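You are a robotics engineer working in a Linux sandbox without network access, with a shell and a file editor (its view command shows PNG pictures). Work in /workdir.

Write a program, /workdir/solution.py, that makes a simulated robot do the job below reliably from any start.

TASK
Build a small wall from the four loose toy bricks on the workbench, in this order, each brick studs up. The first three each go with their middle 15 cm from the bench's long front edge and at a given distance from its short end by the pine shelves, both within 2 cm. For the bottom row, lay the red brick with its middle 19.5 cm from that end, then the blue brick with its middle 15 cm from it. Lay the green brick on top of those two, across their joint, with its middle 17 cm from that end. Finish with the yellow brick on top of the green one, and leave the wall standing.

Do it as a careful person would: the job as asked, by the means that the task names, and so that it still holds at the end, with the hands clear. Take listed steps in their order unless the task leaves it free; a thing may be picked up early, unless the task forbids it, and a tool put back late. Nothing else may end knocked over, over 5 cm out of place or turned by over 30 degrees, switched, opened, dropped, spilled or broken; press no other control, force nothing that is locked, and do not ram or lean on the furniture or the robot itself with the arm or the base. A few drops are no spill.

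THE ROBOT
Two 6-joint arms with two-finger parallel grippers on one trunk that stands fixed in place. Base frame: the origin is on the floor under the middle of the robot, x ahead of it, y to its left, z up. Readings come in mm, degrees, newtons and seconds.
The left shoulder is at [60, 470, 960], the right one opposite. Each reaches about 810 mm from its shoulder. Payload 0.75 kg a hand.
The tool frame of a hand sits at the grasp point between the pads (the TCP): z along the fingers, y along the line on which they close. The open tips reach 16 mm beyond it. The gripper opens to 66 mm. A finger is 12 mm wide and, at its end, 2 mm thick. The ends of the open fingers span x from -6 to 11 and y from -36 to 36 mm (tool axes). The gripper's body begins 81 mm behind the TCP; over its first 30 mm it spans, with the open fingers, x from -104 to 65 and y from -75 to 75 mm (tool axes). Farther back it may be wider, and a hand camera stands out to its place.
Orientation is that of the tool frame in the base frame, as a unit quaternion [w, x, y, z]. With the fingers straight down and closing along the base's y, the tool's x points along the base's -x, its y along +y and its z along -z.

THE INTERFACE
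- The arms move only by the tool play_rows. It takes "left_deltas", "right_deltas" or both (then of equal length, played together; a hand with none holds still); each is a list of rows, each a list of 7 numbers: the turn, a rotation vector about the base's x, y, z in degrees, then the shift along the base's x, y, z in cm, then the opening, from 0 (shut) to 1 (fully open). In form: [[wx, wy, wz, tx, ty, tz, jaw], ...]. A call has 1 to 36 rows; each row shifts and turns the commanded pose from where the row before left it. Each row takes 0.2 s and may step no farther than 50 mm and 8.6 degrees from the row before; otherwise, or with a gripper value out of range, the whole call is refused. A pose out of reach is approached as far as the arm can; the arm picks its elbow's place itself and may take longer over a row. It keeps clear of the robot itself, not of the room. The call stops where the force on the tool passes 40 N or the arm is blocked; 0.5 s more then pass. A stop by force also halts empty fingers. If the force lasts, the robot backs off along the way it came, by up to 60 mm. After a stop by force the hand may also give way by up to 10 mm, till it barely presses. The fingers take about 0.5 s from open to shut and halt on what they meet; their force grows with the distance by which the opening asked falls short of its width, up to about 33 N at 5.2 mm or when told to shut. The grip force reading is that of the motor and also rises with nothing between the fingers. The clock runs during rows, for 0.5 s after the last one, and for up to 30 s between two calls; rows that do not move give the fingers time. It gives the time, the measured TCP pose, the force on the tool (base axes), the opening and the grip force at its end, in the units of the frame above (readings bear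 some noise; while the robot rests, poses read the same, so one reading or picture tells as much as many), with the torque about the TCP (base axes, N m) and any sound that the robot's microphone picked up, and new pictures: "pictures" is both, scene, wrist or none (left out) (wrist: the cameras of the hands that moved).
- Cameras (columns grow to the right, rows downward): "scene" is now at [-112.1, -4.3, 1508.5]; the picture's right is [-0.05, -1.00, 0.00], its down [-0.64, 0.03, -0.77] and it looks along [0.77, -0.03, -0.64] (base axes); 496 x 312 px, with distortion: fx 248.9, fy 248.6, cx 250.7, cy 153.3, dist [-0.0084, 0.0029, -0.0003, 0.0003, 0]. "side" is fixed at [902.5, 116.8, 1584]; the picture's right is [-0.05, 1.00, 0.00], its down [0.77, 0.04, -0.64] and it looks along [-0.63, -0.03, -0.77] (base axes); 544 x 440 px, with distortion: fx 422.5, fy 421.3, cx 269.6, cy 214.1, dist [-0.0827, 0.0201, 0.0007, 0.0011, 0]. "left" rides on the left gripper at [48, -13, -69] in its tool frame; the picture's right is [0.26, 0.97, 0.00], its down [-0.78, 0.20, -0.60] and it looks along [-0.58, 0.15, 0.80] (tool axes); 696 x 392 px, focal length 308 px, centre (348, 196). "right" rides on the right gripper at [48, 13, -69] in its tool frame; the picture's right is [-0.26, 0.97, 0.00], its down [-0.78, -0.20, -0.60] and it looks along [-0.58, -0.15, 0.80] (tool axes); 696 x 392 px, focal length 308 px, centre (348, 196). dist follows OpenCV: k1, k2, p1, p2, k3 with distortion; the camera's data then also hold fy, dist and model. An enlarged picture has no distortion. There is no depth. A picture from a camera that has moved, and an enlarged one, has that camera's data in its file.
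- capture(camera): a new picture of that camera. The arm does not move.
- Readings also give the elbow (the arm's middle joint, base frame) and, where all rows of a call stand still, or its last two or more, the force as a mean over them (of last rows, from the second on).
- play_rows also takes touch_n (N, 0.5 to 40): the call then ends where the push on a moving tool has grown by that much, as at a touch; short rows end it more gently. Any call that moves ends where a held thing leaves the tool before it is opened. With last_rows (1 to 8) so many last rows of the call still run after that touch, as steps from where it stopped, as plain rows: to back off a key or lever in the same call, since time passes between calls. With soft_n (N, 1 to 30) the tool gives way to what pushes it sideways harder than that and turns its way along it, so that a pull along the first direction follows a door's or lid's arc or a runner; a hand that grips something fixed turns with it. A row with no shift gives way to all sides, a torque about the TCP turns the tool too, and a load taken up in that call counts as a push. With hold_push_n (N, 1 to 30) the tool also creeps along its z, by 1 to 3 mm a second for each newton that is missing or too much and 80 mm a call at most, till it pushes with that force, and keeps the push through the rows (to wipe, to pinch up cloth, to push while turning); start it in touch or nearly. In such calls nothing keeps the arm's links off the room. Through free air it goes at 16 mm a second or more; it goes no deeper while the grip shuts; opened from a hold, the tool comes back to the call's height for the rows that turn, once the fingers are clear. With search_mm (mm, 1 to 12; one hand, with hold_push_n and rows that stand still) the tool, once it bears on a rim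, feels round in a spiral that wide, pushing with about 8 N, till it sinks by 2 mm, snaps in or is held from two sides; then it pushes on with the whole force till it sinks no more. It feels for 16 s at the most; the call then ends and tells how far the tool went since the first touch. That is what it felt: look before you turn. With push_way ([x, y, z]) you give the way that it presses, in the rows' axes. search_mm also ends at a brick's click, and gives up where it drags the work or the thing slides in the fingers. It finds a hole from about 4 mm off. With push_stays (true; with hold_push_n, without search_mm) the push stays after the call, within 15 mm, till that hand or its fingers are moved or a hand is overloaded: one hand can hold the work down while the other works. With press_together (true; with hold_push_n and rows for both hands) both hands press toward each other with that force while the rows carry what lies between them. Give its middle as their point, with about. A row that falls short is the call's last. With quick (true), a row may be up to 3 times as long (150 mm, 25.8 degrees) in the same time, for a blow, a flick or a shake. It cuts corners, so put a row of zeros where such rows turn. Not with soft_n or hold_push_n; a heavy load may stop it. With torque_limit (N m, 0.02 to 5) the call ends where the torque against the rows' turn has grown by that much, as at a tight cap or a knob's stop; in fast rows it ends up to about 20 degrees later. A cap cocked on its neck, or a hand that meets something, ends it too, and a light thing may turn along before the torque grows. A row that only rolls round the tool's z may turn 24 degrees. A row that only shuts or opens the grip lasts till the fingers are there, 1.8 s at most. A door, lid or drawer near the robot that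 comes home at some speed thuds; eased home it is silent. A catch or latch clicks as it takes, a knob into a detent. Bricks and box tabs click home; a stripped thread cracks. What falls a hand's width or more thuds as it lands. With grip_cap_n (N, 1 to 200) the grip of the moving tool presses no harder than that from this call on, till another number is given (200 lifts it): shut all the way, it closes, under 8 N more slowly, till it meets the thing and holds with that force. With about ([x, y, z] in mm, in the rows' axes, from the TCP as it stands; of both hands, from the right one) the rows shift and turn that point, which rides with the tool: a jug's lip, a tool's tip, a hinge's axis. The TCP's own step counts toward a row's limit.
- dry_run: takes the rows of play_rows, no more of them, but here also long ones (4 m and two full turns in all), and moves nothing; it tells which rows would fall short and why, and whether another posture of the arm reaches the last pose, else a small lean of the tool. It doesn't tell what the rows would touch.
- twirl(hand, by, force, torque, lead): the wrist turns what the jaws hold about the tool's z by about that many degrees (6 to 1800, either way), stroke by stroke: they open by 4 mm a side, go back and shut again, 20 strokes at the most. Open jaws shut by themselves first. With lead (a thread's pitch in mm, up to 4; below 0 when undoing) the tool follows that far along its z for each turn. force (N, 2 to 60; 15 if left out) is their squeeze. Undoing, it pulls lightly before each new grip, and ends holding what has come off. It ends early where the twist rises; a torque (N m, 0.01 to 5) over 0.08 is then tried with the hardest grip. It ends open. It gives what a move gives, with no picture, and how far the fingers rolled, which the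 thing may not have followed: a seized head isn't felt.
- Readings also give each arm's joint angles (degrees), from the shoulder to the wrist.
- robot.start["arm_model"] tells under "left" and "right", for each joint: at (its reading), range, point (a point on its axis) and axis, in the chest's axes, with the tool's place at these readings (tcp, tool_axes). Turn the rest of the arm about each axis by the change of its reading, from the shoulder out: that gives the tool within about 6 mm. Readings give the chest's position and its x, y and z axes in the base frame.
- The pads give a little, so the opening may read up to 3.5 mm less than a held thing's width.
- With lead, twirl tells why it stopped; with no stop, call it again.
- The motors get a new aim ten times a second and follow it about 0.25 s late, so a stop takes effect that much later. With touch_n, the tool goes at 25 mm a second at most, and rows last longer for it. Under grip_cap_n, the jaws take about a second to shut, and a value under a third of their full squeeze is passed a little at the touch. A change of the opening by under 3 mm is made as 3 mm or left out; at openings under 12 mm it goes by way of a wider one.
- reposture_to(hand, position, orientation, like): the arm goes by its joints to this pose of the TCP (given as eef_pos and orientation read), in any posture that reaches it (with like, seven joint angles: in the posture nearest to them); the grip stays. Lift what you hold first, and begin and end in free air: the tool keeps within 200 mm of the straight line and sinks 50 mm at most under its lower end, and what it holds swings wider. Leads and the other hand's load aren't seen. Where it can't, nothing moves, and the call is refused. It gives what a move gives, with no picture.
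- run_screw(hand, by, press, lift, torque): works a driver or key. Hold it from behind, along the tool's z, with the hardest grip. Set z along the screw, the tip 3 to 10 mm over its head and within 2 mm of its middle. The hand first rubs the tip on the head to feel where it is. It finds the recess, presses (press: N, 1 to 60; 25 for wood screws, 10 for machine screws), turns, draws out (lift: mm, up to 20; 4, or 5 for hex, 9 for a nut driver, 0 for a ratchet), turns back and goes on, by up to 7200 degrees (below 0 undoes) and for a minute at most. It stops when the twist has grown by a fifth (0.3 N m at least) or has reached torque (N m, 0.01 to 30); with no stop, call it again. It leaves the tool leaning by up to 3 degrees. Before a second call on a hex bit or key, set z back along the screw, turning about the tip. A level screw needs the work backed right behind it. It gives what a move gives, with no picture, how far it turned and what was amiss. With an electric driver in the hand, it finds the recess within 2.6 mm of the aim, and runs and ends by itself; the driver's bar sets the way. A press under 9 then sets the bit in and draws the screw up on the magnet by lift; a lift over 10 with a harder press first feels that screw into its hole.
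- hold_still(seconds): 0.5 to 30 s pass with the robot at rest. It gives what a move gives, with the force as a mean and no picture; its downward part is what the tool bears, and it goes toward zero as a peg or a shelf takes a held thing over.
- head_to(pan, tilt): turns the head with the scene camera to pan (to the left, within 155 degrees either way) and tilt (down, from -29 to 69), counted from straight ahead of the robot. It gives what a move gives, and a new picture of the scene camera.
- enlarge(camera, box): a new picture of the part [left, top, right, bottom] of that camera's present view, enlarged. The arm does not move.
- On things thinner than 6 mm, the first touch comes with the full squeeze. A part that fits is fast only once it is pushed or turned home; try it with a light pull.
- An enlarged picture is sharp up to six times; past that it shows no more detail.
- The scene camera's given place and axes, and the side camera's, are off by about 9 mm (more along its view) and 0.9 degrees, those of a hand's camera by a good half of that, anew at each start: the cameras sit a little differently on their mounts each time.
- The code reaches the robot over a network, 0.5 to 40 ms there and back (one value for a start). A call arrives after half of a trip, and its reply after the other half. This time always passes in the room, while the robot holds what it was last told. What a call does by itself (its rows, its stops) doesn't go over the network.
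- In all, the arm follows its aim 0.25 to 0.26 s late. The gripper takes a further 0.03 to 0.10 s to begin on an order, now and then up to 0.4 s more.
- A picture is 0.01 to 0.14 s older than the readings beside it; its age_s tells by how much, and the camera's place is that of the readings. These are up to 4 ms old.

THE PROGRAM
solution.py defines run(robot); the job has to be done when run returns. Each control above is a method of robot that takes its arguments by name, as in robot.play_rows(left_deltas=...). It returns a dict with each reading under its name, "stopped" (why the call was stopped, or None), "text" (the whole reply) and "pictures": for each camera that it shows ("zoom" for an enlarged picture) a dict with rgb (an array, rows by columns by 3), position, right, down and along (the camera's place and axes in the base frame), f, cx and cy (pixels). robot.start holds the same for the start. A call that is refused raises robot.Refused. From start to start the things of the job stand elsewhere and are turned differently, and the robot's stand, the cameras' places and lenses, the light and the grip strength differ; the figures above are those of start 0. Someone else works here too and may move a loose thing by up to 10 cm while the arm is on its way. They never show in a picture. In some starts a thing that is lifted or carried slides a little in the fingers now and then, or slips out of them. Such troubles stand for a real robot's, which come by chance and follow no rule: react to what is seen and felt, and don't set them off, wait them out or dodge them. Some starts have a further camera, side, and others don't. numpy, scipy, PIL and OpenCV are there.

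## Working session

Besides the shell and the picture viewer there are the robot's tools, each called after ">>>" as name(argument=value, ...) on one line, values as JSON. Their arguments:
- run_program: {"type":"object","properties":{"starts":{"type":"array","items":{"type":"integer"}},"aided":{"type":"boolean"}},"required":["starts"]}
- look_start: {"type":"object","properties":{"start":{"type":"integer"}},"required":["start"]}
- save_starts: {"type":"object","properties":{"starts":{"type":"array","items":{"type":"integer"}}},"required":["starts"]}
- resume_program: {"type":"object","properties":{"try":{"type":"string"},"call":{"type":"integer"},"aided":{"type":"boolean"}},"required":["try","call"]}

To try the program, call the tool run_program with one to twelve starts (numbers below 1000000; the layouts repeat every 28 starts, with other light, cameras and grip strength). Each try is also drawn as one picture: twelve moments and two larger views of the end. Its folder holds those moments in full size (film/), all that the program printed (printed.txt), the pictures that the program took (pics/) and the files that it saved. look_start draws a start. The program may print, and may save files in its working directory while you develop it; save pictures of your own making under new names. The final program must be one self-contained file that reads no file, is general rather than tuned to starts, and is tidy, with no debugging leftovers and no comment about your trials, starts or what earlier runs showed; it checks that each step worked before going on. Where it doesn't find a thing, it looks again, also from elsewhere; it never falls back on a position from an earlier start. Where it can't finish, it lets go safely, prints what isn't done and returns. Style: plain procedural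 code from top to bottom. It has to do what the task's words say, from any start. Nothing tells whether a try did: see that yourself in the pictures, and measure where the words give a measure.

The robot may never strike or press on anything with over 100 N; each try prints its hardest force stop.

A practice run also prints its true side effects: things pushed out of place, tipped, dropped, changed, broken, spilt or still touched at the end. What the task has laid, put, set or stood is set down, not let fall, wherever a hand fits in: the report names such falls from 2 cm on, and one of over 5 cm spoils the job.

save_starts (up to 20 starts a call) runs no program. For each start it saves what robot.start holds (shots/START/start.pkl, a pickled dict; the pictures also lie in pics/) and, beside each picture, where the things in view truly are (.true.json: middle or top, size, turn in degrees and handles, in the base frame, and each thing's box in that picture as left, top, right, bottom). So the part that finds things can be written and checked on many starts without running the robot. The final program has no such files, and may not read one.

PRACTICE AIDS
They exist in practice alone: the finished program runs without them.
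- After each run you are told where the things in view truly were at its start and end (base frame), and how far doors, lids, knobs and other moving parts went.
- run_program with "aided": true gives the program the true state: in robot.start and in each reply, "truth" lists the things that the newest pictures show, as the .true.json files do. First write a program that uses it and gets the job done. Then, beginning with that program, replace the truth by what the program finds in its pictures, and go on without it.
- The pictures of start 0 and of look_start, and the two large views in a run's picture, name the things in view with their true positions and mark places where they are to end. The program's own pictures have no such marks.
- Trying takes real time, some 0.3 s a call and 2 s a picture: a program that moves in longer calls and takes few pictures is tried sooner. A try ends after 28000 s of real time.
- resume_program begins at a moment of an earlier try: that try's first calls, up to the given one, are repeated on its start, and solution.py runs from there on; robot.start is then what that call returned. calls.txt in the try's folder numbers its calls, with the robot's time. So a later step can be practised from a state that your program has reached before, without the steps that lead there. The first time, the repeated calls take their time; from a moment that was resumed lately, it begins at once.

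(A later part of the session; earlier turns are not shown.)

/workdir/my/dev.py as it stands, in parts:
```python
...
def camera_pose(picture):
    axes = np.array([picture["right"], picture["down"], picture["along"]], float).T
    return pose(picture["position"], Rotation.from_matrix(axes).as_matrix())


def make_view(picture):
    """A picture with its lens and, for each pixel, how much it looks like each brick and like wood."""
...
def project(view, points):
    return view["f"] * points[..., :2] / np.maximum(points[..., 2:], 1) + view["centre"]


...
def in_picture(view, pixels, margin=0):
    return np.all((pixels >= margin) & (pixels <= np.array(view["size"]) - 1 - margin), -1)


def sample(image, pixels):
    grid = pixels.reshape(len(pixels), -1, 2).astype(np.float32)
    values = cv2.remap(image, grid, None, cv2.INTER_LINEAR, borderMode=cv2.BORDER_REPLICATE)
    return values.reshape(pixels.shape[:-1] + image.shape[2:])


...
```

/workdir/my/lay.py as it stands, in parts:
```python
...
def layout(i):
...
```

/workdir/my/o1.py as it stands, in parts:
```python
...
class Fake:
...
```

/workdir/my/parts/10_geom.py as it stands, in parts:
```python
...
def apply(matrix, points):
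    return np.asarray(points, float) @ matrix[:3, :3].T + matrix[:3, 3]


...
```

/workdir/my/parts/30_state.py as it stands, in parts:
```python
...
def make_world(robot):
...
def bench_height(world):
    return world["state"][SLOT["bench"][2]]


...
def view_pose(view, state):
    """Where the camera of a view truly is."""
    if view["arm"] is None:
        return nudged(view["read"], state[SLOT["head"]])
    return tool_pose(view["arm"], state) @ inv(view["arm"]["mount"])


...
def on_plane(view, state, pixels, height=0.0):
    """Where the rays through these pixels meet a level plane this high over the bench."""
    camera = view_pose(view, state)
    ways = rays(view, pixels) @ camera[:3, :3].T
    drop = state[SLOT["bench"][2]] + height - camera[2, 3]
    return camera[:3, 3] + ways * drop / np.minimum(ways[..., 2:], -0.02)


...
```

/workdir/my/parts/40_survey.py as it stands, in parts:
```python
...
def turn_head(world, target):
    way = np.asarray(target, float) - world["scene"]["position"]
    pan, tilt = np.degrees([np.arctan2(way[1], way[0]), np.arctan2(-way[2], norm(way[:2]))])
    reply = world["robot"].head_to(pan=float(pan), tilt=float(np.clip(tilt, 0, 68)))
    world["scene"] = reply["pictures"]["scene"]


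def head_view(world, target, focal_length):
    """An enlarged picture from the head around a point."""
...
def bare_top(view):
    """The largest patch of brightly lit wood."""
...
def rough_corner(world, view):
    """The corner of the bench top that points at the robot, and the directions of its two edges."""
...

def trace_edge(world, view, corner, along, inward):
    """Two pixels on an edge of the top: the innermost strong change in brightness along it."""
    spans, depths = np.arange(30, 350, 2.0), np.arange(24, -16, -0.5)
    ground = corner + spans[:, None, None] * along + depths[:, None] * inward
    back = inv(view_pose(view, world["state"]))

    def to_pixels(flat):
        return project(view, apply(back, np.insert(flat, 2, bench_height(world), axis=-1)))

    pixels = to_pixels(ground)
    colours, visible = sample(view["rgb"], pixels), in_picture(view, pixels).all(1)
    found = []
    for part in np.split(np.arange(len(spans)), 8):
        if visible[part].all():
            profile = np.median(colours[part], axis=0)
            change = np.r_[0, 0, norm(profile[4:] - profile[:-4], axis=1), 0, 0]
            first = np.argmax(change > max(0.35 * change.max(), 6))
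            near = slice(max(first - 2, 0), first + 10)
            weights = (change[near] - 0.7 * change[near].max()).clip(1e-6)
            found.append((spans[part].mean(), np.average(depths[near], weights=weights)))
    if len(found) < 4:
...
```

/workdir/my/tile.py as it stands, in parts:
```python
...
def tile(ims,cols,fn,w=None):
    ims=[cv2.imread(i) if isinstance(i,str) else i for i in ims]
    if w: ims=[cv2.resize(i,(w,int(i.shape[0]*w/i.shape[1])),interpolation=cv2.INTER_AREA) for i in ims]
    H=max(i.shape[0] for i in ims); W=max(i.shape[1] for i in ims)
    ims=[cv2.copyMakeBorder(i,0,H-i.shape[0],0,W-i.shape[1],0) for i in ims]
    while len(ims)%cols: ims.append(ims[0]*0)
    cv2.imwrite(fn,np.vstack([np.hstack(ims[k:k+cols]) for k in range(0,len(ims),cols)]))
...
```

```bash
cd /workdir && cat my/parts/50_motion.py my/parts/60_plan.py
```

```text
# ---------------------------------------------------------------- moving an arm

def read_arm(arm, reply):
    """Takes over the readings; the tool's place is read more finely than the joints, so it refines them."""
    hand = arm["hand"]
    joints = np.array(reply[hand + "_joint angles"], float)[arm["moving"]]
    tool, slopes = forward(arm, joints)
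    miss = reply[hand + "_eef_pos"] - tool[:3, 3]
    arm["joints"] = joints + slopes[:3].T @ solve(slopes[:3] @ slopes[:3].T + 5 * np.eye(3), miss)
    arm["width"], arm["force"] = reply[hand + "_gripper_width"], np.array(reply[hand + "_ft_force"], float)


def lag_scale(arm, joints):
    """The shoulder's friction grows with its load, and so with how far out the wrist is."""
    wrist = apply(forward(arm, joints)[0], (0, 0, -arm["links"][2]))
    return np.array([1, 0.2 + 0.85 * norm((wrist - arm["shoulder"])[:2]) / arm["links"][:2].sum(), 1, 1, 1, 1])


def command_joints(world, arm, aim):
    """Commands these joint angles outright, so that the command from which rows start is known."""
    tool = forward(arm, aim)[0]
    like = np.zeros(7)
    like[arm["moving"]] = aim
    turn = np.roll(Rotation.from_matrix(tool[:3, :3]).as_quat(), 1)
    try:
        reply = world["robot"].reposture_to(hand=arm["hand"], position=tool[:3, 3].tolist(),
                                            orientation=turn.tolist(), like=like.tolist())
    except world["robot"].Refused as refusal:
        debug("REFUSED", refusal)
        return False
    arm["aim"] = aim
    read_arm(arm, reply)
    return reply["stopped"] is None


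def play(world, arm, aims, rest=1):
    """Plays a list of joint commands as rows; tells whether all of them ran."""
    rows, last, jaw = [], forward(arm, arm["aim"])[0], float(np.clip(arm["opening"] / FULL_OPENING, 0, 1))
    for aim in aims:
        tool = forward(arm, aim)[0]
        step = pose_error(last, tool)
        count = int(max(norm(step[:3]) / 45, norm(step[3:]) / 8)) + 1
        rows += [[*(step[3:] / count).tolist(), *(step[:3] / count / 10).tolist(), jaw]] * count
        arm["aim"], last = aim, tool
    rows += [[0.0] * 6 + [jaw]] * rest
    arm["parked"] = False
    for first in range(0, len(rows), 36):
        reply = world["robot"].play_rows(**{arm["hand"] + "_deltas": rows[first:first + 36]})
        read_arm(arm, reply)
        debug_reply(world, arm, reply)
        if reply["stopped"]:
            arm["aim"] = arm["joints"] - arm["lag"].mean(0) * lag_scale(arm, arm["joints"])
            command_joints(world, arm, arm["aim"])
            return False
    return True


def set_jaws(world, arm, opening):
    arm["opening"] = opening
    play(world, arm, [], rest=4)


def follow(world, arm, path, learn=True):
    """Takes the joints along a path, leading each by the lag that its friction causes."""
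    here, aim, aims = arm["joints"], arm["aim"], []
    ways, each = np.full(6, -1), np.arange(6)
    for joints in path:
        moves = np.abs(joints - here) > 0.04
        new_ways = np.where(moves, joints < here, ways)
        lag = arm["lag"][new_ways, each] * lag_scale(arm, joints)
        ready = np.where(moves & (new_ways != ways), here - lag, aim)
        if np.abs(ready - aim).max() > 0.5 and not aims:
            aims.append(aim + 0.85 * (ready - aim))
        aim, here, ways = np.where(moves, joints - lag, aim), np.where(moves, joints, here), new_ways
        aims.append(aim)
    if not play(world, arm, aims):
        return False
    if learn:
        seen = (arm["joints"] - arm["aim"]) / lag_scale(arm, arm["joints"])
        for k in each[ways >= 0]:
            arm["lag"][ways[k], k] += 0.6 * (seen[k] - arm["lag"][ways[k], k])
        arm["lag"] = np.clip(arm["lag"], JOINT_LAG - 1, JOINT_LAG + 1)
    return True


def between(start, end, stride):
    """Tool poses on the way from start to end, with the fingertips on a straight line."""
    first, last = apply(start, TIP), apply(end, TIP)
    turn = pose_error(start, end)[3:]
    count = int(max(norm(last - first) / stride, norm(turn) / 5)) + 1
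    return [pose(first + share * (last - first), rotation(share * turn) @ start[:3, :3]) @ pose(-TIP)
            for share in np.arange(1, count + 1) / count]


def move(world, arm, targets, stride=16.0, learn=True):
    """Moves the tool through true poses; tells whether it could and did."""
    path, last = [arm["joints"]], tool_pose(arm, world["state"])
    for target in targets:
        for tool in between(last, target, stride):
            path.append(joints_for(world, arm, tool, path[-1]))
            if path[-1] is None:
                debug("OUT OF REACH", tool[:3, 3])
                return False
        last = target
    return follow(world, arm, path[1:], learn)


def tip_error(world, arm, target):
    return pose_error(tool_pose(arm, world["state"]) @ pose(TIP), target @ pose(TIP))


def is_at(world, arm, target, slack):
    error = tip_error(world, arm, target)
    return norm(error[:2]) < slack[0] and abs(error[2]) < slack[1] and norm(error[3:]) < 1 + slack[0]


def settle(world, arm, target, slack, stride=6.0):
    """Moves to a pose and corrects until within (sideways, vertical) slack, as far as friction allows."""
    for _ in range(5):
        if is_at(world, arm, target, slack):
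            break
        if not move(world, arm, [target], stride):
            return False
        debug("   settle", tip_error(world, arm, target).round(1), arm["force"], level=1)
    return True


def hand_view(world, arm):
    """A picture from the hand. The joints' errors drift with posture, so they are less sure than at the last one."""
    slot = SLOT[arm["hand"]][:6]
    world["spread"][slot, slot] += np.square((1, 1, 1, 2, 2, 2)) * (5e-4 + 2e-4 * norm(arm["joints"] - arm["last_seen"]))
    arm["last_seen"] = arm["joints"]
    picture = world["robot"].capture(camera=arm["hand"])["pictures"][arm["hand"]]
    return dict(make_view(picture), arm=dict(arm))


def pointing(tip, heading, tilt):
    """The tool with its fingertips at a point, pointing down and tilted toward a heading."""
    return pose(tip, rotation((0, 0, heading)) @ rotation((0, 180 - tilt, 0))) @ pose(-TIP)


def toward(world, arm, target, distance, height, tilt):
    """The tool at a distance from its shoulder on the way to a target, at a height over the bench."""
    way = (target - arm["shoulder"])[:2] / norm((target - arm["shoulder"])[:2])
    tip = np.r_[arm["shoulder"][:2] + distance * way, bench_height(world) + height]
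    return pointing(tip, np.degrees(np.arctan2(way[1], way[0])), tilt)


def rest_pose(world, arm):
    """Drawn in toward the shoulder, out of the head's view of the bench and out of the other arm's way."""
    return toward(world, arm, np.array([550.0, 0, 0]), 290, 170, 10)


# ---------------------------------------------------------------- planning

def outline_points(step=6.0):
    """Points all over a brick's bounding box."""
    spans = ((-LENGTH / 2, LENGTH / 2), (-WIDTH / 2, WIDTH / 2), (0, HEIGHT))
    return np.array(list(itertools.product(*(np.linspace(a, b, int((b - a) / step) + 1) for a, b in spans))))


def hand_points(arm, opening):
    """Points on the fingertips, and on the rest of the hand that can meet something, in the tool frame."""
    def fingers(lengths):
        return np.vstack([np.array(finger_pieces(opening, length))[:, ::2].reshape(-1, 3) for length in lengths])

    knuckles = box((-28, -opening / 2 - 28, -56), (28, opening / 2 + 28, -46))
    rail = list(itertools.product((-20, 22), np.linspace(-75, 75, 11), (-100, -72)))
    camera = apply(inv(arm["mount"]), box((-10, -10, -22), (10, 10, 0)))
    far_side = box((-104, -24, -130), (-60, 24, -88))
    return fingers((0, 5, 11, 18)), np.vstack([fingers((27, 38, 50)), knuckles, rail, camera, far_side])


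def distance_map(plan):
    """Signed distance from the marked cells of a plan."""
    return (cv2.distanceTransform(1 - plan, cv2.DIST_L2, 5) - cv2.distanceTransform(plan, cv2.DIST_L2, 5)).clip(-500, 500)


def brick_layers(world, colours):
    """For each of these bricks, its height and the distances from its footprint."""
    layers = []
    for colour in colours:
        corners = bench_place(world, apply(brick_pose(world, colour), outline_points()))
        plan = np.zeros(MAP_SIZE, np.uint8)
        cv2.fillConvexPoly(plan, cv2.convexHull(np.round(corners[:, 1::-1] + MAP_RIM).astype(np.int32)), 1)
        layers.append((corners[:, 2].max(), distance_map(plan)))
    return layers


def clutter_layers(world):
    return [(CLUTTER_HEIGHT, distance_map(world["clutter"]))]


def placed(world, poses, points):
    """The bench places of a set of points at each of many poses."""
    poses = np.asarray(poses)
    return bench_place(world, points @ poses[..., :3, :3].swapaxes(-1, -2) + poses[..., None, :3, 3])


def clearance(places, layers):
    """How near each set of places comes to the obstacles; below zero where it is inside one."""
    cells = np.clip(np.round(places[..., :2] + MAP_RIM).astype(int), 0, np.array(MAP_SIZE) - 1)
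    least = np.full(places.shape[:-2], 500.0)
    for height, distances in layers:
        aside, above = distances[cells[..., 0], cells[..., 1]], places[..., 2] - height
        gaps = np.where((aside > 0) & (above > 0), np.hypot(aside, above), np.maximum(aside, above))
        least = np.minimum(least, gaps.min(-1))
    return least


def posture_cost(arm, tools):
    """How awkward each tool pose is for the arm; infinite where it is out of reach."""
    upper, fore, hand = arm["links"]
    fingers = tools[..., :3, 2]
    wrist = tools[..., :3, 3] - hand * fingers - arm["shoulder"]
    distance = norm(wrist, axis=-1)
    out = wrist / distance[..., None]
    across = np.cross((0, 0, 1), out)
    across /= norm(across, axis=-1, keepdims=True)
    elbow = np.degrees(np.arccos(np.clip((distance ** 2 - upper ** 2 - fore ** 2) / (2 * upper * fore), -1, 1)))
    dip = np.arccos(np.clip((fore ** 2 + distance ** 2 - upper ** 2) / (2 * fore * distance), -1, 1))[..., None]
    forearm = np.cos(dip) * out + np.sin(dip) * np.cross(across, out)
    hinge = np.cross(forearm, fingers)
    hinge /= norm(hinge, axis=-1, keepdims=True) + 1e-9
    bend, twist, roll, tilt = (np.degrees(np.arccos(np.clip(np.sum(a * b, -1), -1, 1))) for a, b in (
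        (forearm, fingers), (hinge, across), (hinge, tools[..., :3, 1]), (fingers, np.array([0, 0, -1]))))
    cost = (3 * ramp(elbow, 50, 22) ** 2 + 2 * ramp(bend, 35, 15) ** 2 + ramp(twist, 35, 80) ** 2
            + 1.5 * ramp(roll, 60, 150) ** 2 + 2 * ramp(tilt, 22, 52) ** 2 + 0.2 * ramp(tilt, 15, 0))
    return np.where((elbow > 22) & (bend > 15) & (bend < 118) & (twist < 80) & (roll < 150), cost, np.inf)


def hand_cost(world, arm, tools, opening, bricks, clutter):
    """The cost of having the hand at each tool pose, for its posture and for what it comes near."""
    cost = posture_cost(arm, tools)
    able = np.isfinite(cost)
    tips, rest = hand_points(arm, opening)
    places = placed(world, tools[able], np.vstack([tips, rest]))
    to_bricks, to_clutter = clearance(places, bricks), clearance(places, clutter)
    to_bench = places[:, len(tips):, 2].min(-1)
    cost[able] += np.where((to_bricks > 1.5) & (to_bench > 6),
                           5 * ramp(to_bricks, 10, 0) ** 2 + 2 * ramp(to_bench, 14, 6) ** 2
                           + 5 * (np.maximum(12 - to_clutter, 0) / 12) ** 2, np.inf)
    return cost


def grasp_options():
    """Ways to hold a brick: the tool's pose in its frame from either side, and the width between the fingers."""
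    options = []
    for tilt in range(0, 51, 5):
        height = 3 + 5 * np.sin(np.radians(tilt))
        for heading, slide, size in ((90, 0, LENGTH), (0, 0, WIDTH), (0, -8, WIDTH)):
            sides = [flat_pose(0, 0, 0, heading + turn) @ pointing((slide, 0, height), 0, tilt) for turn in (0, 180)]
            options.append((np.array(sides), size, 0.4 * (slide != 0)))
    return options


def grasp_costs(world, poses, colours):
    """The cost of each grasp of a brick at each pose, among these bricks: [pose, arm, option, side]."""
    bricks, clutter = brick_layers(world, colours), clutter_layers(world)
    return np.array([[extra + hand_cost(world, arm, np.array(poses)[:, None] @ sides, size + JAW_ROOM, bricks, clutter)
                      for sides, size, extra in grasp_options()] for arm in world["arms"]]).transpose(2, 0, 1, 3)


def to_site(places):
    """How far each set of bench places stays from the wall and the room that the fingers need at its ends."""
    middle = (FROM_END["red"] + FROM_END["blue"]) / 2
    beyond = np.abs(places[..., :2] - (middle, FROM_FRONT)) - (LENGTH + JOINT / 2 + 14, WIDTH / 2 + 4)
    return norm(beyond.clip(0), axis=-1).min(-1)


def free_spots(world, colours):
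    """Poses where a brick can be put down for a while, with a cost for each."""
    poses = np.array([on_bench(world, from_end, from_front, 0, yaw) for from_end in range(50, 420, 30)
                      for from_front in range(45, 230, 25) for yaw in range(0, 180, 30)])
    places = placed(world, poses, outline_points(10))
    to_edge, to_wall = places[..., :2].min((-1, -2)), to_site(places)
    to_things = clearance(places, brick_layers(world, colours) + clutter_layers(world))
    cost = ramp(to_edge, 50, 20) + ramp(to_wall, 70, 20) + 2 * ramp(to_things, 50, 15) ** 2
    good = (to_edge > 20) & (to_wall > 20) & (to_things > 15)
    return poses[good], cost[good]


def plan_move(world, colour, laid, ignored=(), aside=False):
    """The first move of the cheapest way to get a brick to the wall, with up to two stops for a new grip.

    With aside, the first move has to end at a free spot."""
    others = [other for other in world["bricks"] if other != colour and other not in ignored]
    picks = grasp_costs(world, [brick_pose(world, colour)], others)[0]
    near_wall = [] if aside else [other for other in others if other not in laid]
    lays = grasp_costs(world, [wall_pose(world, colour, laid)], near_wall)[0]
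    onward, spots = (np.full_like(lays, np.inf) if aside else lays)[None], [None]
    if np.isfinite(picks).any() and (picks.min(-1) + onward[0].min(-1)).min() > EXTRA_MOVE:
        poses, spot_cost = free_spots(world, others)
        stops, finish = grasp_costs(world, poses, others), lays.min(-1)
        for _ in range(2):
            rest = spot_cost + EXTRA_MOVE + (stops.min(-1) + finish).min((1, 2)).clip(max=40 if aside else np.inf)
            via = stops + rest[:, None, None, None]
            finish = np.minimum(finish, via.min((0, 3), initial=np.inf))
        onward, spots = np.concatenate([onward, via]), spots + list(poses)
    total = picks.min(-1)[..., None] + onward
    spot, arm, option, side = np.unravel_index(np.argmin(total), total.shape)
    sides, size, _ = grasp_options()[option]
    return dict(cost=total.min(), colour=colour, arm=world["arms"][arm], size=size, spot=spots[spot],
                grasp=sides[np.argmin(picks[arm, option])])


def wall_pose(world, colour, laid):
    """Where a brick belongs, lined up with those of the wall that it lies beside or on."""
    middle, step = (FROM_END["red"] + FROM_END["blue"]) / 2, (LENGTH + JOINT) / 2
    offset = dict(red=step, blue=-step, green=0.0, yellow=0.0)
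    guides = [other for other in dict(red=(), blue=("red",), green=("red", "blue"), yellow=("green",))[colour]
              if other in laid]
    centres = [bench_place(world, brick_pose(world, other)[:3, 3])[:2] - (offset[other], 0) for other in guides]
    centre = np.mean(centres, axis=0) if centres else (middle, FROM_FRONT)
    return on_bench(world, centre[0] + offset[colour], centre[1], ROW[colour] * HEIGHT)


def laid_bricks(world):
    """The bricks that lie as the task asks, counted in its order up to the first that doesn't."""
    laid = []
    for colour in COLOURS:
        if colour not in world["bricks"]:
            break
        where = brick_pose(world, colour)
        off = inv(wall_pose(world, colour, laid)) @ where
        asked = norm(bench_place(world, where[:3, 3])[:2] - (FROM_END[colour], FROM_FRONT))
        if (norm(off[:2, 3]) > (5.5 if laid else 9) or abs(off[2, 3]) > 4 or lean_of(off) > 6
                or abs(wrap(yaw_of(off), 180)) > 10 or (asked > 14 and colour != "yellow")):
            break
        laid.append(colour)
    return laid


def next_move(world, laid):
    """Clears the wall's site, topmost brick first; then takes the next brick, or one that is in its way."""
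    colour = COLOURS[len(laid)]
    loose = [other for other in world["bricks"] if other not in laid]
    places = {other: placed(world, brick_pose(world, other), outline_points()) for other in loose}
    on_site = sorted((other for other in loose if other != colour and to_site(places[other]) < 8),
                     key=lambda other: -places[other][:, 2].max())
    for other in on_site:
        plan = plan_move(world, other, laid, aside=True)
        if np.isfinite(plan["cost"]):
            return plan
    plan = plan_move(world, colour, laid, aside=bool(on_site))
    best = plan["cost"]
    for other in loose:
        if other != colour and best > 2 * EXTRA_MOVE:
            cost = plan_move(world, colour, laid, ignored=[other])["cost"] + 1.5 * EXTRA_MOVE
            if cost < best:
                clearing = plan_move(world, other, laid, aside=True)
                if np.isfinite(clearing["cost"]):
                    best, plan = cost, clearing
    return plan if np.isfinite(plan["cost"]) else None
```

```bash
cd /workdir && cat my/parts/70_task.py my/parts/90_debug.py my/build.py my/o1.py my/lay.py
```

```text
# ---------------------------------------------------------------- picking and laying

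def travel(world, arm, target):
    """Goes up, across and down to a pose, no higher than the things on the way call for."""
    layers = brick_layers(world, world["bricks"]) + clutter_layers(world)
    points = np.vstack(hand_points(arm, max(arm["width"], arm["opening"])))
    if arm["held"]:
        points = np.vstack([points, apply(arm["grip"], outline_points())])
    for _ in range(4):
        start = tool_pose(arm, world["state"])
        lows = placed(world, [start, target], points)[..., 2].min(-1)
        for height in range(18 if arm["held"] else 40, 100, 4):
            up, over = (shifted(end, (0, 0, max(height - low, 0))) for end, low in zip((start, target), lows))
            if clearance(placed(world, [up] + between(up, over, 8), points), layers).min() > (9 if arm["held"] else 18):
                break
        if move(world, arm, [up, over, target], 12 if arm["held"] else 20):
            return True
        if arm["held"] and not is_holding(arm):
            break
    return False


def park(world, arm):
    if not arm["parked"]:
        arm["parked"] = travel(world, arm, rest_pose(world, arm))


def is_holding(arm):
    return arm["width"] > HEIGHT / 2


def look(world, arm):
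    """Takes a picture with the hand and learns from it; gives the bricks that are where they should be."""
    view, seen = hand_view(world, arm), []
    if arm["held"]:
        fit = search_brick(view, arm["held"], arm["mount"] @ arm["grip"], (3, 3, 3, 8, 8, 8), blockers(world, view, arm["held"]))
        debug_fit(world, view, arm["held"], fit)
        if fit:
            debug("   grip change", difference(arm["grip"], inv(arm["mount"]) @ fit["pose"]).round(1), "width", arm["width"], level=1)
            arm["grip"] = view["arm"]["grip"] = inv(arm["mount"]) @ fit["pose"]
            seen.append(arm["held"])
    eye = view_pose(view, world["state"])[:3, 3]
    for colour in sorted(world["bricks"], key=lambda colour: -norm(brick_pose(world, colour)[:3, 3] - eye)):
        if sight_brick(world, view, colour):
            seen.append(colour)
    debug_view(world, view)
    return seen


def calibrate(world, arm):
    """Over bare wood, finds how the hand's camera sits relative to its fingers."""
    for from_end, from_front, height in ((200, 110, 130), (300, 90, 110), (120, 90, 110)):
        target = on_bench(world, from_end, from_front)[:3, 3]
        distance = min(norm((target - arm["shoulder"])[:2]) - height - 40, 570)
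        if not travel(world, arm, toward(world, arm, target, distance, height, 10)):
            continue
        shots = []
        for opening in (24, 45, FULL_OPENING):
            set_jaws(world, arm, opening)
            shots.append((hand_view(world, arm), arm["width"]))
        mount = fit_fingers(shots, arm["mount"])
        if mount is not None:
            debug("mount", arm["hand"], difference(arm["mount"], mount).round(1))
            arm["mount"], arm["calibrated"] = mount, True
            look(world, arm)
            return True
    return False


def pick(world, arm, colour, grasp, size):
    """Comes down on a brick in steps, looking after each, and grips it."""
    planned = brick_pose(world, colour)
    arm["opening"] = FULL_OPENING
    if not travel(world, arm, shifted(planned @ grasp @ pose((0, 0, -25)), (0, 0, 28))):
        return False
    if colour not in look(world, arm) or norm(difference(planned, brick_pose(world, colour))) > 25:
        return False
    arm["opening"] = size + JAW_ROOM
    for rise, slack in ((18, (1.5, 3)), (0, (1.5, 1.2))):
        for _ in range(3):
            if not settle(world, arm, shifted(brick_pose(world, colour) @ grasp, (0, 0, rise)), slack):
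                return False
            if colour not in look(world, arm):
                return False
            debug("  pick", rise, tip_error(world, arm, shifted(brick_pose(world, colour) @ grasp, (0, 0, rise))).round(1), level=1)
            if is_at(world, arm, shifted(brick_pose(world, colour) @ grasp, (0, 0, rise)), np.add(slack, 0.7)):
                break
    set_jaws(world, arm, 0)
    debug("  gripped", arm["width"])
    if not -5 < arm["width"] - size < 3:
        set_jaws(world, arm, size + JAW_ROOM)
        return False
    arm["held"], arm["grip"] = colour, inv(tool_pose(arm, world["state"])) @ brick_pose(world, colour)
    del world["bricks"][colour]
    return colour in look(world, arm)


def holding_at(world, arm, where, colours=()):
    """The tool pose that has the held brick at a pose, either end first, and its cost."""
    tools = np.array([where @ flat_pose(0, 0, 0, yaw) @ inv(arm["grip"]) for yaw in (0, 180)])
    costs = hand_cost(world, arm, tools, arm["width"] + 6, brick_layers(world, colours), clutter_layers(world))
    here = tool_pose(arm, world["state"])
    best = np.argmin(costs + [norm(pose_error(here, tool)[3:]) / 360 for tool in tools])
    return tools[best], costs[best]


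def touch_down(world, arm, depth):
    """Lowers the hand in small steps until it stops following; tells whether that happened."""
    start, aim, push = tool_pose(arm, world["state"]), arm["aim"], arm["force"][2]
    for lowered in np.arange(1.5, depth + 3, 1.5):
        if not move(world, arm, [shifted(start, (0, 0, -lowered))], 20, learn=False):
            return False
        behind = tool_pose(arm, world["state"])[2, 3] - (start[2, 3] - lowered)
        debug("   down", lowered, "behind", round(behind, 1), arm["force"], level=1)
        if behind > 2:
            return True
    return False


def let_go(world, arm, room):
    """Opens the fingers a little, notes where the brick now lies, and lifts the hand off it."""
    where = tool_pose(arm, world["state"]) @ arm["grip"]
    row = round((where[2, 3] - bench_height(world)) / HEIGHT)
    set_brick(world, arm["held"], flat_pose(*where[:2, 3], bench_height(world) + row * HEIGHT, yaw_of(where)),
              (2, 2, 0.2, 0.3, 0.3, 4))
    arm["held"] = None
    set_jaws(world, arm, arm["width"] + room)
    move(world, arm, [shifted(tool_pose(arm, world["state"]), (0, 0, 22))], 4)
    look(world, arm)


def lay(world, arm, goal, colours, room):
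    """Carries the held brick to goal(), lines it up by sight, sets it down and lets go."""
    colour = arm["held"]
    if not move(world, arm, [shifted(tool_pose(arm, world["state"]), (0, 0, 12))], 4) or colour not in look(world, arm):
        return False
    target, cost = holding_at(world, arm, goal(), colours)
    if not np.isfinite(cost) or not travel(world, arm, shifted(target, (0, 0, 14))):
        return False
    end_first = flat_pose(0, 0, 0, 180 * round(yaw_of(inv(goal()) @ target @ arm["grip"]) / 180))
    for rise, slack in ((14, (1.5, 3)), (3, (1.0, 1.5))):
        for attempt in range(5):
            if not is_holding(arm) or colour not in look(world, arm):
                return False
            target = shifted(goal() @ end_first @ inv(arm["grip"]), (0, 0, rise))
            debug("  lay", rise, tip_error(world, arm, target).round(1), level=1)
            if is_at(world, arm, target, np.add(slack, 0.5)):
                break
            if not settle(world, arm, target, slack, 4):
                return False
    if not touch_down(world, arm, 9):
        return False
    debug("  down at", difference(goal() @ end_first, tool_pose(arm, world["state"]) @ arm["grip"]).round(1))
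    let_go(world, arm, room)
    return True


def make_move(world, plan, laid):
    arm, colour = plan["arm"], plan["colour"]
    to_wall = plan["spot"] is None
    others = [other for other in world["bricks"] if other != colour and not (to_wall and other in laid)]

    def goal():
        return wall_pose(world, colour, laid) if to_wall else plan["spot"]

    done = (pick(world, arm, colour, plan["grasp"], plan["size"])
            and lay(world, arm, goal, others, 5 if to_wall and colour == "blue" else 10))
    if not done:
        debug("MOVE FAILED")
    if arm["held"]:
        touch_down(world, arm, 50)
        let_go(world, arm, 10)
    park(world, arm)


def run(robot):
    world = make_world(robot)
    for arm in world["arms"]:
        arm["parked"] = command_joints(world, arm, inverse(arm, rest_pose(world, arm), arm["joints"]))
    for ahead, left in ((480, 50), (400, -100), (400, 200), (650, 0)):
        turn_head(world, (ahead, left, bench_height(world)))
        if find_bench(world, head_view(world, (ahead, left, bench_height(world)), 480)):
            break
    moved = ()
    for _ in range(12):
        survey(world, moved)
        laid = laid_bricks(world)
        if len(laid) == len(COLOURS):
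            break
        plan = next_move(world, laid)
        debug_plan(world, plan, laid)
        if plan["arm"]["calibrated"]:
            make_move(world, plan, laid)
        else:
            calibrate(world, plan["arm"])
            park(world, plan["arm"])
        moved = [plan["colour"]]
    print("laid", laid)


import pickle, time, traceback
np.set_printoptions(precision=1, suppress=True, linewidth=200)
DBG = dict(n=0, out=None, t=0, sounds=[])
def debug(*a, level=0):
    if DBG['out'] is None: print(*a)
    else: print(level, '%5.1f' % DBG['t'], *a, file=DBG['out'], flush=True)
def debug_fit(world, view, colour, fit):
    im = view.setdefault('dbg', view['rgb'][:, :, ::-1].astype(np.uint8).copy())
    debug('    fit', colour, fit and (round(fit['share'], 2).item(), int(fit['count'])), level=2)
    if fit:
        p, n, o = edge_points(view, BRICK, fit['pose'], blockers(world, view, colour))
        for x, oo in zip(project(view, apply(fit['pose'], p)), o): im[int(round(x[1])), int(round(x[0]))] = (255, 255, 255) if oo else (255, 0, 255)
    if view['arm'] is None and view['f'] > 900: debug_view(world, view)
def debug_view(world, view):
    DBG['n'] += 1
    if DBG['out']:
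        cv2.imwrite('v%03d.jpg' % DBG['n'], view.get('dbg', view['rgb'][:, :, ::-1].astype(np.uint8)), [cv2.IMWRITE_JPEG_QUALITY, 88]); debug('   view', DBG['n'], level=1)
def debug_survey(world, view):
    debug_view(world, view)
    debug('survey', DBG['n'], 'bench', world['state'][SLOT['bench']], *['%s %s %.0f/%.0f' % (c[0], bench_place(world, brick_pose(world, c)[:3, 3]), wrap(yaw_of(brick_pose(world, c)) - world['state'][SLOT['bench'][3]], 180), lean_of(brick_pose(world, c))) for c in COLOURS if c in world['bricks']])
    if DBG['out']: pickle.dump({k: (np.packbits(v) if k == 'clutter' else v) for k, v in world.items() if k not in ('robot', 'scene')}, open('w%03d.pkl' % DBG['n'], 'wb'))
def debug_plan(world, plan, laid):
    if plan is None: return debug('PLAN none')
    g = plan['grasp']
    debug('PLAN', len(laid), plan['colour'], plan['arm']['hand'], 'size', plan['size'], 'tilt %.0f' % (180 - lean_of(g)), 'cost %.1f' % plan['cost'],
          'wall' if plan['spot'] is None else (bench_place(world, plan['spot'][:3, 3]).round().tolist(), round(yaw_of(plan['spot']) - 45)))
def debug_reply(world, arm, reply):
    DBG['t'] = reply['time']
    if reply['stopped']: debug('STOPPED', reply['stopped'], arm['force'], arm['width'])
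    for line in reply['text'].split('\n'):
        if not line.startswith(('time', 'left', 'right', 'chest', 'head', 'stopped')): debug('TEXT', line[:200])
real_run = run
def run(robot):
    DBG['out'] = open('dbg.txt', 'w'); t = time.process_time()
    try: real_run(robot)
    except Exception: debug('CRASH', traceback.format_exc()); raise
    debug('cpu', round(time.process_time() - t))
import glob,sys,re
final='final' in sys.argv
s=''.join(open(f).read() for f in sorted(glob.glob('/workdir/my/parts/*.py')) if not(final and 'debug' in f))
if final:
    s=''.join(l for l in s.splitlines(True) if not re.match(r'\s*debug\w*\(',l)).replace(' as refusal','').rstrip()+'\n'
for a in sys.argv[1:]:
    if a.endswith('.py'): s+=open(a).read()
open('/workdir/my/dev.py' if 'dev' in sys.argv else '/workdir/solution.py','w').write(s)
exec(open('my/dev.py').read()); import sys; sys.path.insert(0,'my'); from lay import layout; from tile import tile
_d=debug
def debug(*a,level=0):
    if level==0: _d(*a)
class Fake:
    def __init__(s,L): s.start=L[0][3]; s.L=L; s.Z=[r for t,h,q,r in L if t in('bench','brick')]; s.H=[r for t,h,q,r in L if t=='head'][0]
    def head_to(s,**k): return s.H
    def enlarge(s,camera,box):
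        if box[2]-box[0]>120: return s.Z[0]
        p=s.H['pictures']['scene']; d=camera_pose(p)[:3,:3]@[((box[0]+box[2])/2-p['cx'])/p['f'],((box[1]+box[3])/2-p['cy'])/p['f'],1]
        return max(s.Z[1:],key=lambda r:d@r['pictures']['zoom']['along'])
ims=[]
for s in (0,1,5,8,10):
    w=make_world(Fake(pickle.load(open(f'runs/006_start{s}/log.pkl','rb'))))
    turn_head(w,(480,50,850)); print(find_bench(w,head_view(w,(480,50,850),480)),layout(s)[0]); survey(w)
    t=time.time(); debug_plan(w,next_move(w,[]),[]); print(time.time()-t)
    v=overview(w); cells = np.stack(np.meshgrid(*(np.arange(size) - MAP_RIM for size in MAP_SIZE), [0], indexing="ij"), -1)[:, :, 0]
    im=sample(v['rgb'],project(v,apply(inv(view_pose(v,w['state']))@bench_pose(w['state']),cells*(1,w['side'],1))))[:,:,::-1].astype(np.uint8).copy()
    cv2.drawContours(im,cv2.findContours(w['clutter'],cv2.RETR_LIST,1)[0],-1,(255,255,255),1); im[150,150::2]=255; im[150::2,150]=255; ims.append(im[110:600,110:560])
tile(ims[1:],4,'my/t1.png')
import pickle,json,glob,numpy as np
def layout(i):
    i%=28
    th={}
    for f in sorted(glob.glob(f'/workdir/shots/{i}/pics/*.true.json'),reverse=True):
        for t in json.load(open(f))['things']:
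            if 'centre' in t: th.setdefault((t['name'],tuple(t['centre'])),t)
    B=[t for t in th.values() if t['name']=='building block']
    bat=[t for t in th.values() if t['name'].startswith('batten')][0]
    d=np.round((np.array(bat['centre'][:2])-[548,-131])/35.355)*35.355
    return np.array([268.7,56.6])+d,B
if __name__=='__main__':
  for i in range(28):
    c,B=layout(i); U=np.array([1,1])/2**.5;V=np.array([1,-1])/2**.5
    g=c+172*U+150*V
    s='%2d g L%d R%d |'%(i,np.hypot(*(g-[60,470])),np.hypot(*(g-[60,-470])))
    for t in B:
        p=np.array(t['centre'][:2]); l=p-[60,470]; r=p-[60,-470]
        s+=' u%3d v%3d y%3d L%d R%d |'%((p-c)@U,(p-c)@V,(t['yaw']-45+90)%180-90,np.hypot(*l),np.hypot(*r))
    print(s)
```

```bash
cd /workdir && cat my/tile.py; python3 my/build.py dev; cat > my/o2.py <<'E'
exec(open('my/o1.py').read().split('ims=[]')[0])
ims=[]
for s in (0,1,5,8):
    w=make_world(Fake(pickle.load(open(f'runs/006_start{s}/log.pkl','rb'))))
    turn_head(w,(480,50,850)); v=head_view(w,(480,50,850),480)
    im=v['rgb'][:,:,::-1].astype(np.uint8).copy()
    cv2.drawContours(im,cv2.findContours(bare_top(v).astype(np.uint8),cv2.RETR_EXTERNAL,1)[0],-1,(255,0,255),1)
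    print(v['f'],rough_corner(w,v),layout(s)[0])
    ims.append(cv2.resize(im,(620,390)))
tile(ims,2,'my/t1.png')
E
rm -f my/t1.png; python3 my/o2.py
```

```text
import sys,cv2,numpy as np
def tile(ims,cols,fn,w=None):
    ims=[cv2.imread(i) if isinstance(i,str) else i for i in ims]
    if w: ims=[cv2.resize(i,(w,int(i.shape[0]*w/i.shape[1])),interpolation=cv2.INTER_AREA) for i in ims]
    H=max(i.shape[0] for i in ims); W=max(i.shape[1] for i in ims)
    ims=[cv2.copyMakeBorder(i,0,H-i.shape[0],0,W-i.shape[1],0) for i in ims]
    while len(ims)%cols: ims.append(ims[0]*0)
    cv2.imwrite(fn,np.vstack([np.hstack(ims[k:k+cols]) for k in range(0,len(ims),cols)]))
if __name__=='__main__': tile(sys.argv[3:],int(sys.argv[2]),sys.argv[1])
477.4 (array([236.2,  87. ]), array([ 0.7, -0.7]), array([0.7, 0.7])) [268.7  56.6]
477.1 (array([257.7,  71.8]), array([ 0.7, -0.7]), array([0.7, 0.7])) [304.1  21.2]
477.0 (array([283.4,  50.9]), array([ 0.7, -0.7]), array([0.7, 0.7])) [304.1  21.2]
477.2 (array([278.7,  84.7]), array([ 0.7, -0.7]), array([0.7, 0.7])) [268.7  56.6]
```

View /workdir/my/t1.png

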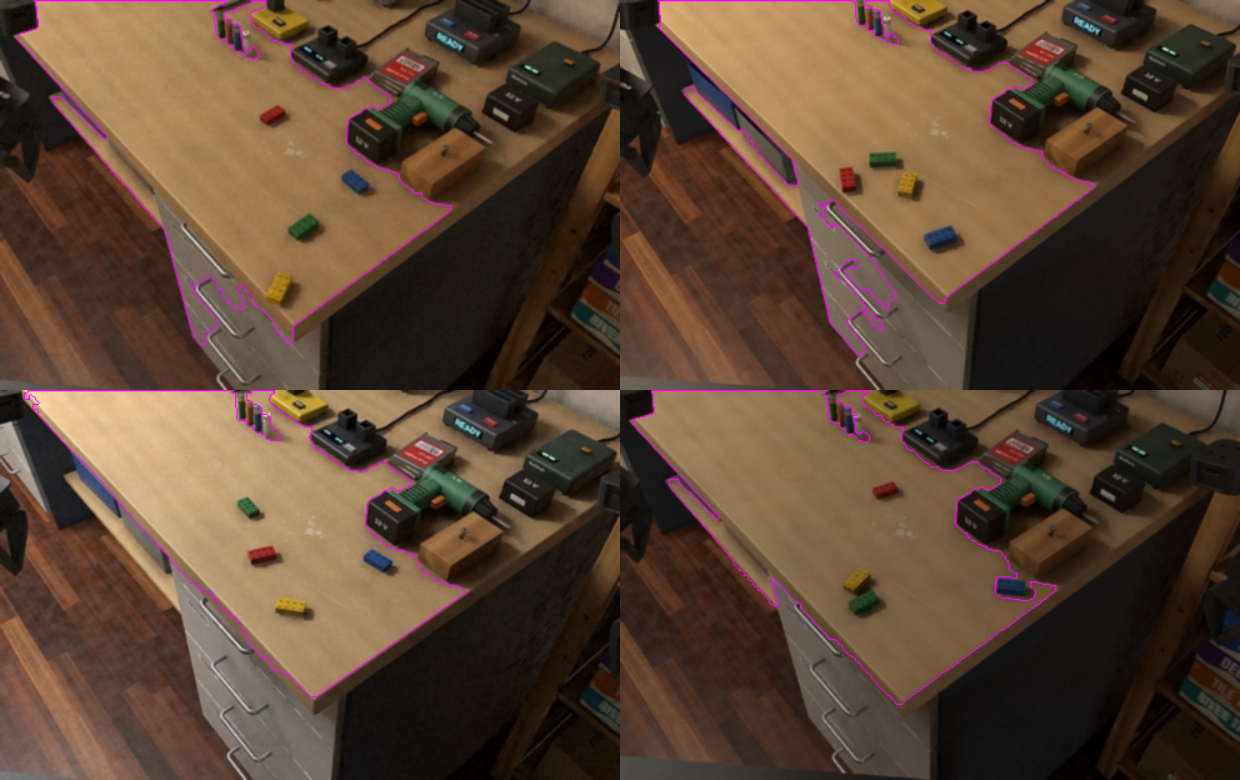

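```bash
cd /workdir && cat > my/o2.py <<'E'
exec(open('my/o1.py').read().split('ims=[]')[0])
import matplotlib; matplotlib.use('Agg'); import matplotlib.pyplot as P
U=np.array([1,1])/2**.5;V=np.array([1,-1])/2**.5
f,ax=P.subplots(2,2,figsize=(12,6))
def prof(v,c,a,b,axx):
    sp,d=np.arange(30,350,2.),np.arange(120,-60,-.5)
    g=c+sp[:,None,None]*a+d[:,None]*b
    px=project(v,apply(inv(v['read']),np.insert(g,2,860,axis=-1)))
    p=np.log(sample(v['rgb'],px).mean(-1)+5); p=np.median(p[:,8:]-p[:,:-8],0)
    axx.plot(d[4:-4],p,lw=.7); axx.set_ylim(-.4,.2); axx.grid(True)
for s in (0,1,5,8,10):
    w=make_world(Fake(pickle.load(open(f'runs/006_start{s}/log.pkl','rb'))))
    turn_head(w,(480,50,850)); v=head_view(w,(480,50,850),480)
    prof(v,layout(s)[0],U,V,ax[0,0]); prof(v,layout(s)[0],V,U,ax[0,1])
for s in range(40):
    p=pickle.load(open(f'shots/{s}/start.pkl','rb'))['pictures']['scene']; v=dict(make_view(p),read=camera_pose(p))
    prof(v,layout(s)[0],U,V,ax[1,0]); prof(v,layout(s)[0],V,U,ax[1,1])
P.tight_layout(); P.savefig('my/t1.png',dpi=90)
E
rm -f my/t1.png; python3 my/o2.py
```

```text
Traceback (most recent call last):
  File "/workdir/my/o2.py", line 2, in <module>
    import matplotlib; matplotlib.use('Agg'); import matplotlib.pyplot as P
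    ^^^^^^^^^^^^^^^^^
ModuleNotFoundError: No module named 'matplotlib'
```

```bash
cd /workdir && cat > my/o2.py <<'E'
exec(open('my/o1.py').read().split('ims=[]')[0])
U=np.array([1,1])/2**.5;V=np.array([1,-1])/2**.5
ax=[np.full((240,540,3),255,np.uint8) for _ in range(4)]
for a in ax:
    for y in range(0,240,40): a[y]=200
    for x in range(0,540,60): a[:,x]=200
rng=np.random.default_rng(0)
def prof(v,c,a,b,axx):
    sp,d=np.arange(30,350,2.),np.arange(120,-60,-.5)
    g=c+sp[:,None,None]*a+d[:,None]*b
    px=project(v,apply(inv(v['read']),np.insert(g,2,860,axis=-1)))
    p=np.log(sample(v['rgb'],px).mean(-1)+5); p=np.median(p[:,8:]-p[:,:-8],0)
    cv2.polylines(axx,[np.c_[(120-d[4:-4])*3,80-p*400].astype(np.int32)],False,rng.integers(0,200,3).tolist(),1,cv2.LINE_AA)
for s in (0,1,5,8,10):
    w=make_world(Fake(pickle.load(open(f'runs/006_start{s}/log.pkl','rb'))))
    turn_head(w,(480,50,850)); v=head_view(w,(480,50,850),480)
    prof(v,layout(s)[0],U,V,ax[0]); prof(v,layout(s)[0],V,U,ax[1])
for s in range(40):
    p=pickle.load(open(f'shots/{s}/start.pkl','rb'))['pictures']['scene']; v=dict(make_view(p),read=camera_pose(p))
    prof(v,layout(s)[0],U,V,ax[2]); prof(v,layout(s)[0],V,U,ax[3])
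tile(ax,2,'my/t1.png')
E
rm -f my/t1.png; python3 my/o2.py
```

```text
(no output)
```

View /workdir/my/t1.png

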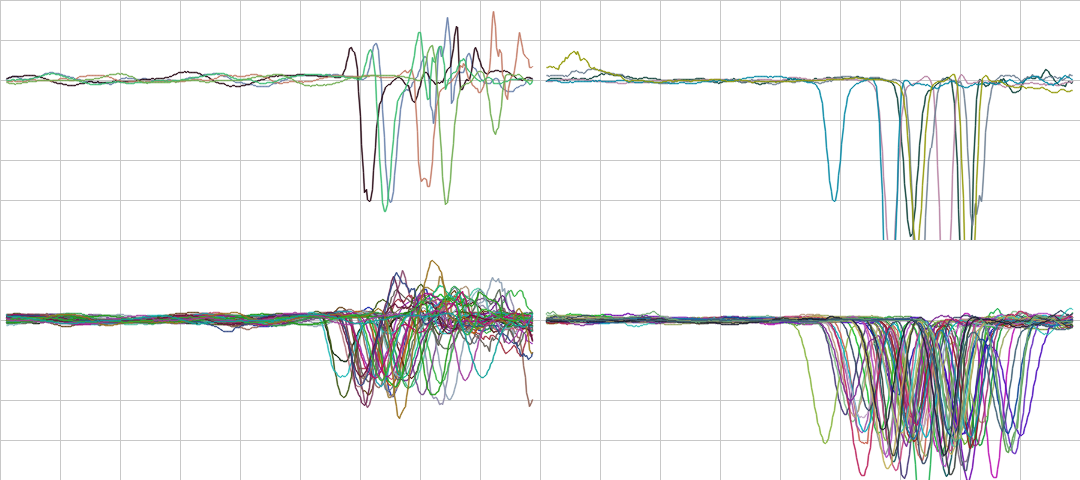

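```bash
cd /workdir && cat > my/ed.py <<'E'
import re,glob
def swap(name,new):
    """replace top-level def name by new text"""
    for f in sorted(glob.glob('/workdir/my/parts/*.py')):
        if 'debug' in f and name=='run': continue
        s=open(f).read()
        m=re.search(r'^def %s\(.*?(?=^\S|\Z)'%name,s,re.S|re.M)
        if m:
            tail='\n\n\n' if m.end()<len(s) else '\n\n'
            open(f,'w').write(s[:m.start()]+(new.strip('\n')+tail if new.strip() else '')+s[m.end():]); return
    raise SystemExit('no def '+name)
def sub(a,b):
    hits=[f for f in glob.glob('/workdir/my/parts/*.py') if a in open(f).read()]
    if len(hits)!=1 or open(hits[0]).read().count(a)!=1: raise SystemExit('bad match %r %s'%(a,hits))
    s=open(hits[0]).read(); open(hits[0],'w').write(s.replace(a,b))
E
cat > /tmp/e.py <<'E'
import sys; sys.path.insert(0,'/workdir/my'); from ed import *
swap('rough_corner','''
def to_pixels(world, view, ground):
    """Where points of the bench's plane, given by x and y, show in a view."""
    return project(view, apply(inv(view_pose(view, world["state"])), np.insert(ground, 2, bench_height(world), axis=-1)))


def first_drop(world, view, starts, outward, reach):
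    """How far outward from a row of points the top first turns darker all along the row, and by how much."""
    depths = np.arange(0, reach, 1.0)
    pixels = to_pixels(world, view, starts[:, None] + depths[:, None] * outward)
    light = np.log(sample(view["value"], pixels) + 0.02)
    drops = np.median((light[:, :-4] - light[:, 4:]) * in_picture(view, pixels[:, 4:]), axis=0)
    first = np.argmax(drops > 0.07)
    if drops[first] <= 0.07:
        return 0.0, 0.0
    near = slice(max(first - 2, 0), first + 8)
    return np.average(depths[2:-2][near], weights=(drops[near] - 0.6 * drops[near].max()).clip(0)), drops[near].max()


def rough_corner(world, view):
    """The corner of the bench top that points at the robot, and the directions of its two edges."""
    room = cv2.distanceTransform(np.pad(bare_top(view), 1).astype(np.uint8), cv2.DIST_L2, 5)
    middle = on_plane(view, world["state"], cv2.minMaxLoc(room)[3])[:2]
    edges = []
    for angle in np.arctan2(-middle[1], -middle[0]) + np.radians(np.arange(-85, 86)):
        outward, along = np.array([[np.cos(angle), np.sin(angle)], [-np.sin(angle), np.cos(angle)]])
        edges.append((outward, *first_drop(world, view, middle + np.outer(range(-100, 101, 10), along), outward, 800)))
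    pairs = [(first, second) for k, first in enumerate(edges) for second in edges[k + 88:k + 93]]
    outwards, depths, drops = zip(*max(pairs, key=lambda pair: pair[0][2] * pair[1][2]))
    return (middle + solve(outwards, depths), -outwards[0], -outwards[1]) if min(drops) > 0 else None
''')
swap('trace_edge','''
def trace_edge(world, view, corner, along, inward):
    """Two pixels, far apart, on an edge of the top."""
    spans = np.arange(50, 350, 40)
    rows = corner + 25 * inward + (spans[:, None] + np.arange(-20, 21, 2))[..., None] * along
    depths, drops = np.transpose([first_drop(world, view, row, -inward, 45) for row in rows])
    lines = [np.polyfit(spans[[a, b]], depths[[a, b]], 1) for a, b in itertools.combinations(range(len(spans)), 2)]
    good = max(((np.abs(np.polyval(line, spans) - depths) < 1.2) & (drops > 0) for line in lines), key=np.sum)
    if good.sum() < 4:
        return None
    ends, line = spans[good][[0, -1]], np.polyfit(spans[good], depths[good], 1)
    return to_pixels(world, view, corner + np.outer(ends, along) + np.outer(25 - np.polyval(line, ends), inward))
''')
E
python3 /tmp/e.py && python3 my/build.py dev && sed -i 's/if level==0: _d/if level<=int(sys.argv[1]): _d/; s/t=time.time(); debug_plan.*/print([((np.array(t["centre"][:2])-layout(s)[0])@np.array([[1,1],[1,-1]])*.7071).round().tolist() for t in layout(s)[1]])/' my/o1.py && rm -f my/t1.png && time python3 my/o1.py 2
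```

```text
extents 584.0289355206833 2625.0485669534914
    surprise ['head', 'bench'] 0.1 [-3.3 -1.2 -0.7  1.6]
True [268.7  56.6]
    fit red (1.0, 46)
    surprise ['head', 'bench', 'red'] 0.4 [ 3.5  4.4  4.6  0.5  0.5 -0. ]
    fit blue None
    fit green None
    fit green None
    fit yellow None
    fit yellow None
    fit yellow None
survey 8 bench [263.8  63.1 855.   45.1] r [333.5 225.3   0. ] -86/0
[[330.0, 212.0], [128.0, 210.0], [109.0, 96.0], [52.0, 8.0]]
extents 599.5988898876021 2360.3409717265927
    surprise ['head', 'bench'] 0.0 [-2.  -0.7 -0.3  1. ]
True [304.1  21.2]
    fit red (1.0, 12)
    surprise ['head', 'bench', 'red'] 0.6 [-14.    0.4  14.8   0.5  -1.6   0. ]
    fit blue (0.77, 51)
    surprise ['head', 'bench', 'blue'] 0.5 [ 4.4  9.3 12.8  0.  -0.1  0. ]
    fit green None
    fit yellow (0.96, 24)
    surprise ['head', 'bench', 'yellow'] 0.7 [-2.4 -0.6  2.6 -0.9 -0.2 -0. ]
survey 13 bench [302.8  24.4 861.7  45.5] r [247.6  22.4  -0. ] -29/0 b [74.5 54.1  0. ] 73/0 y [180.9  83.2   0. ] -51/0
[[245.0, 11.0], [74.0, 42.0], [245.0, 76.0], [179.0, 71.0]]
extents 596.3145811687552 2143.0619369461456
    surprise ['head', 'bench'] 0.1 [-3.5 -6.8  0.6 -2.2]
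True [304.1  21.2]
    fit red (0.98, 51)
    surprise ['head', 'bench', 'red'] 0.6 [ 1.6  6.3  6.3 -0.5 -0.8 -0. ]
    fit blue None
    fit green (0.95, 39)
    surprise ['head', 'bench', 'green'] 0.2 [-6.8  3.3  6.3 -0.2 -0.2 -0. ]
    fit yellow (1.0, 40)
    surprise ['head', 'bench', 'yellow'] 60.3 [-0.6  2.9  2.6  7.4 -0.7  0. ]
    surprise ['head', 'bench', 'yellow'] 0.0 [-0.5  2.9  2.7 -0.   0.   0. ]
survey 18 bench [285.6  35.1 857.9  43.8] r [246.7  98.4  -0. ] 70/0 g [352.9 146.4   0. ] -5/0 y [134.3  67.1   1.4] 41/7
[[245.0, 87.0], [127.0, 217.0], [350.0, 135.0], [135.0, 57.0]]
extents 590.05723544347 2499.0646279928837
    surprise ['head', 'bench'] 0.1 [-0.8 -0.2 -0.  -0.2]
True [268.7  56.6]
    fit red None
    fit blue None
    fit green (1.0, 62)
    surprise ['head', 'bench', 'green'] 0.2 [ 2.5  4.9  6.1 -0.  -0.5 -0. ]
    fit yellow (0.91, 51)
    surprise ['head', 'bench', 'yellow'] 1.3 [-2.3 -2.2 -3.5 -0.4  1.   0. ]
survey 23 bench [278.3  77.  853.4  45.3] g [160.5  58.2   0. ] 86/0 y [201.1  75.2  -0. ] -74/0
[[342.0, 225.0], [46.0, 227.0], [160.0, 47.0], [200.0, 64.0]]
extents 913.5225738795245 4520.2407104581225
    surprise ['head', 'bench'] 0.2 [ 0.8 -0.1 -0.   0. ]
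True [339.4 -14.1]
    fit red (1.0, 36)
    surprise ['head', 'bench', 'red'] 0.0 [ 4.6  0.1 -4.6  0.  -0.1  0. ]
    fit blue (1.0, 40)
    surprise ['head', 'bench', 'blue'] 0.4 [-0.7 -1.8 -1.7  0.1 -0.8  0. ]
    fit green (1.0, 42)
    surprise ['head', 'bench', 'green'] 0.2 [ 0.2  0.3  0.4  0.6  0.2 -0. ]
    fit yellow (1.0, 42)
    surprise ['head', 'bench', 'yellow'] 0.0 [-0.8 -0.8 -1.1 -0.   0.2  0. ]
survey 28 bench [328.5   3.2 845.9  44.7] r [134.6 156.7   0. ] -47/0 b [142.4 224.7  -0. ] 60/0 g [190.5  22.4   0. ] -82/0 y [166.2  88.6  -0. ] -87/0
[[134.0, 145.0], [142.0, 212.0], [189.0, 11.0], [165.0, 77.0]]
real	0m3.807s
user	0m3.890s
sys	0m0.168s
```

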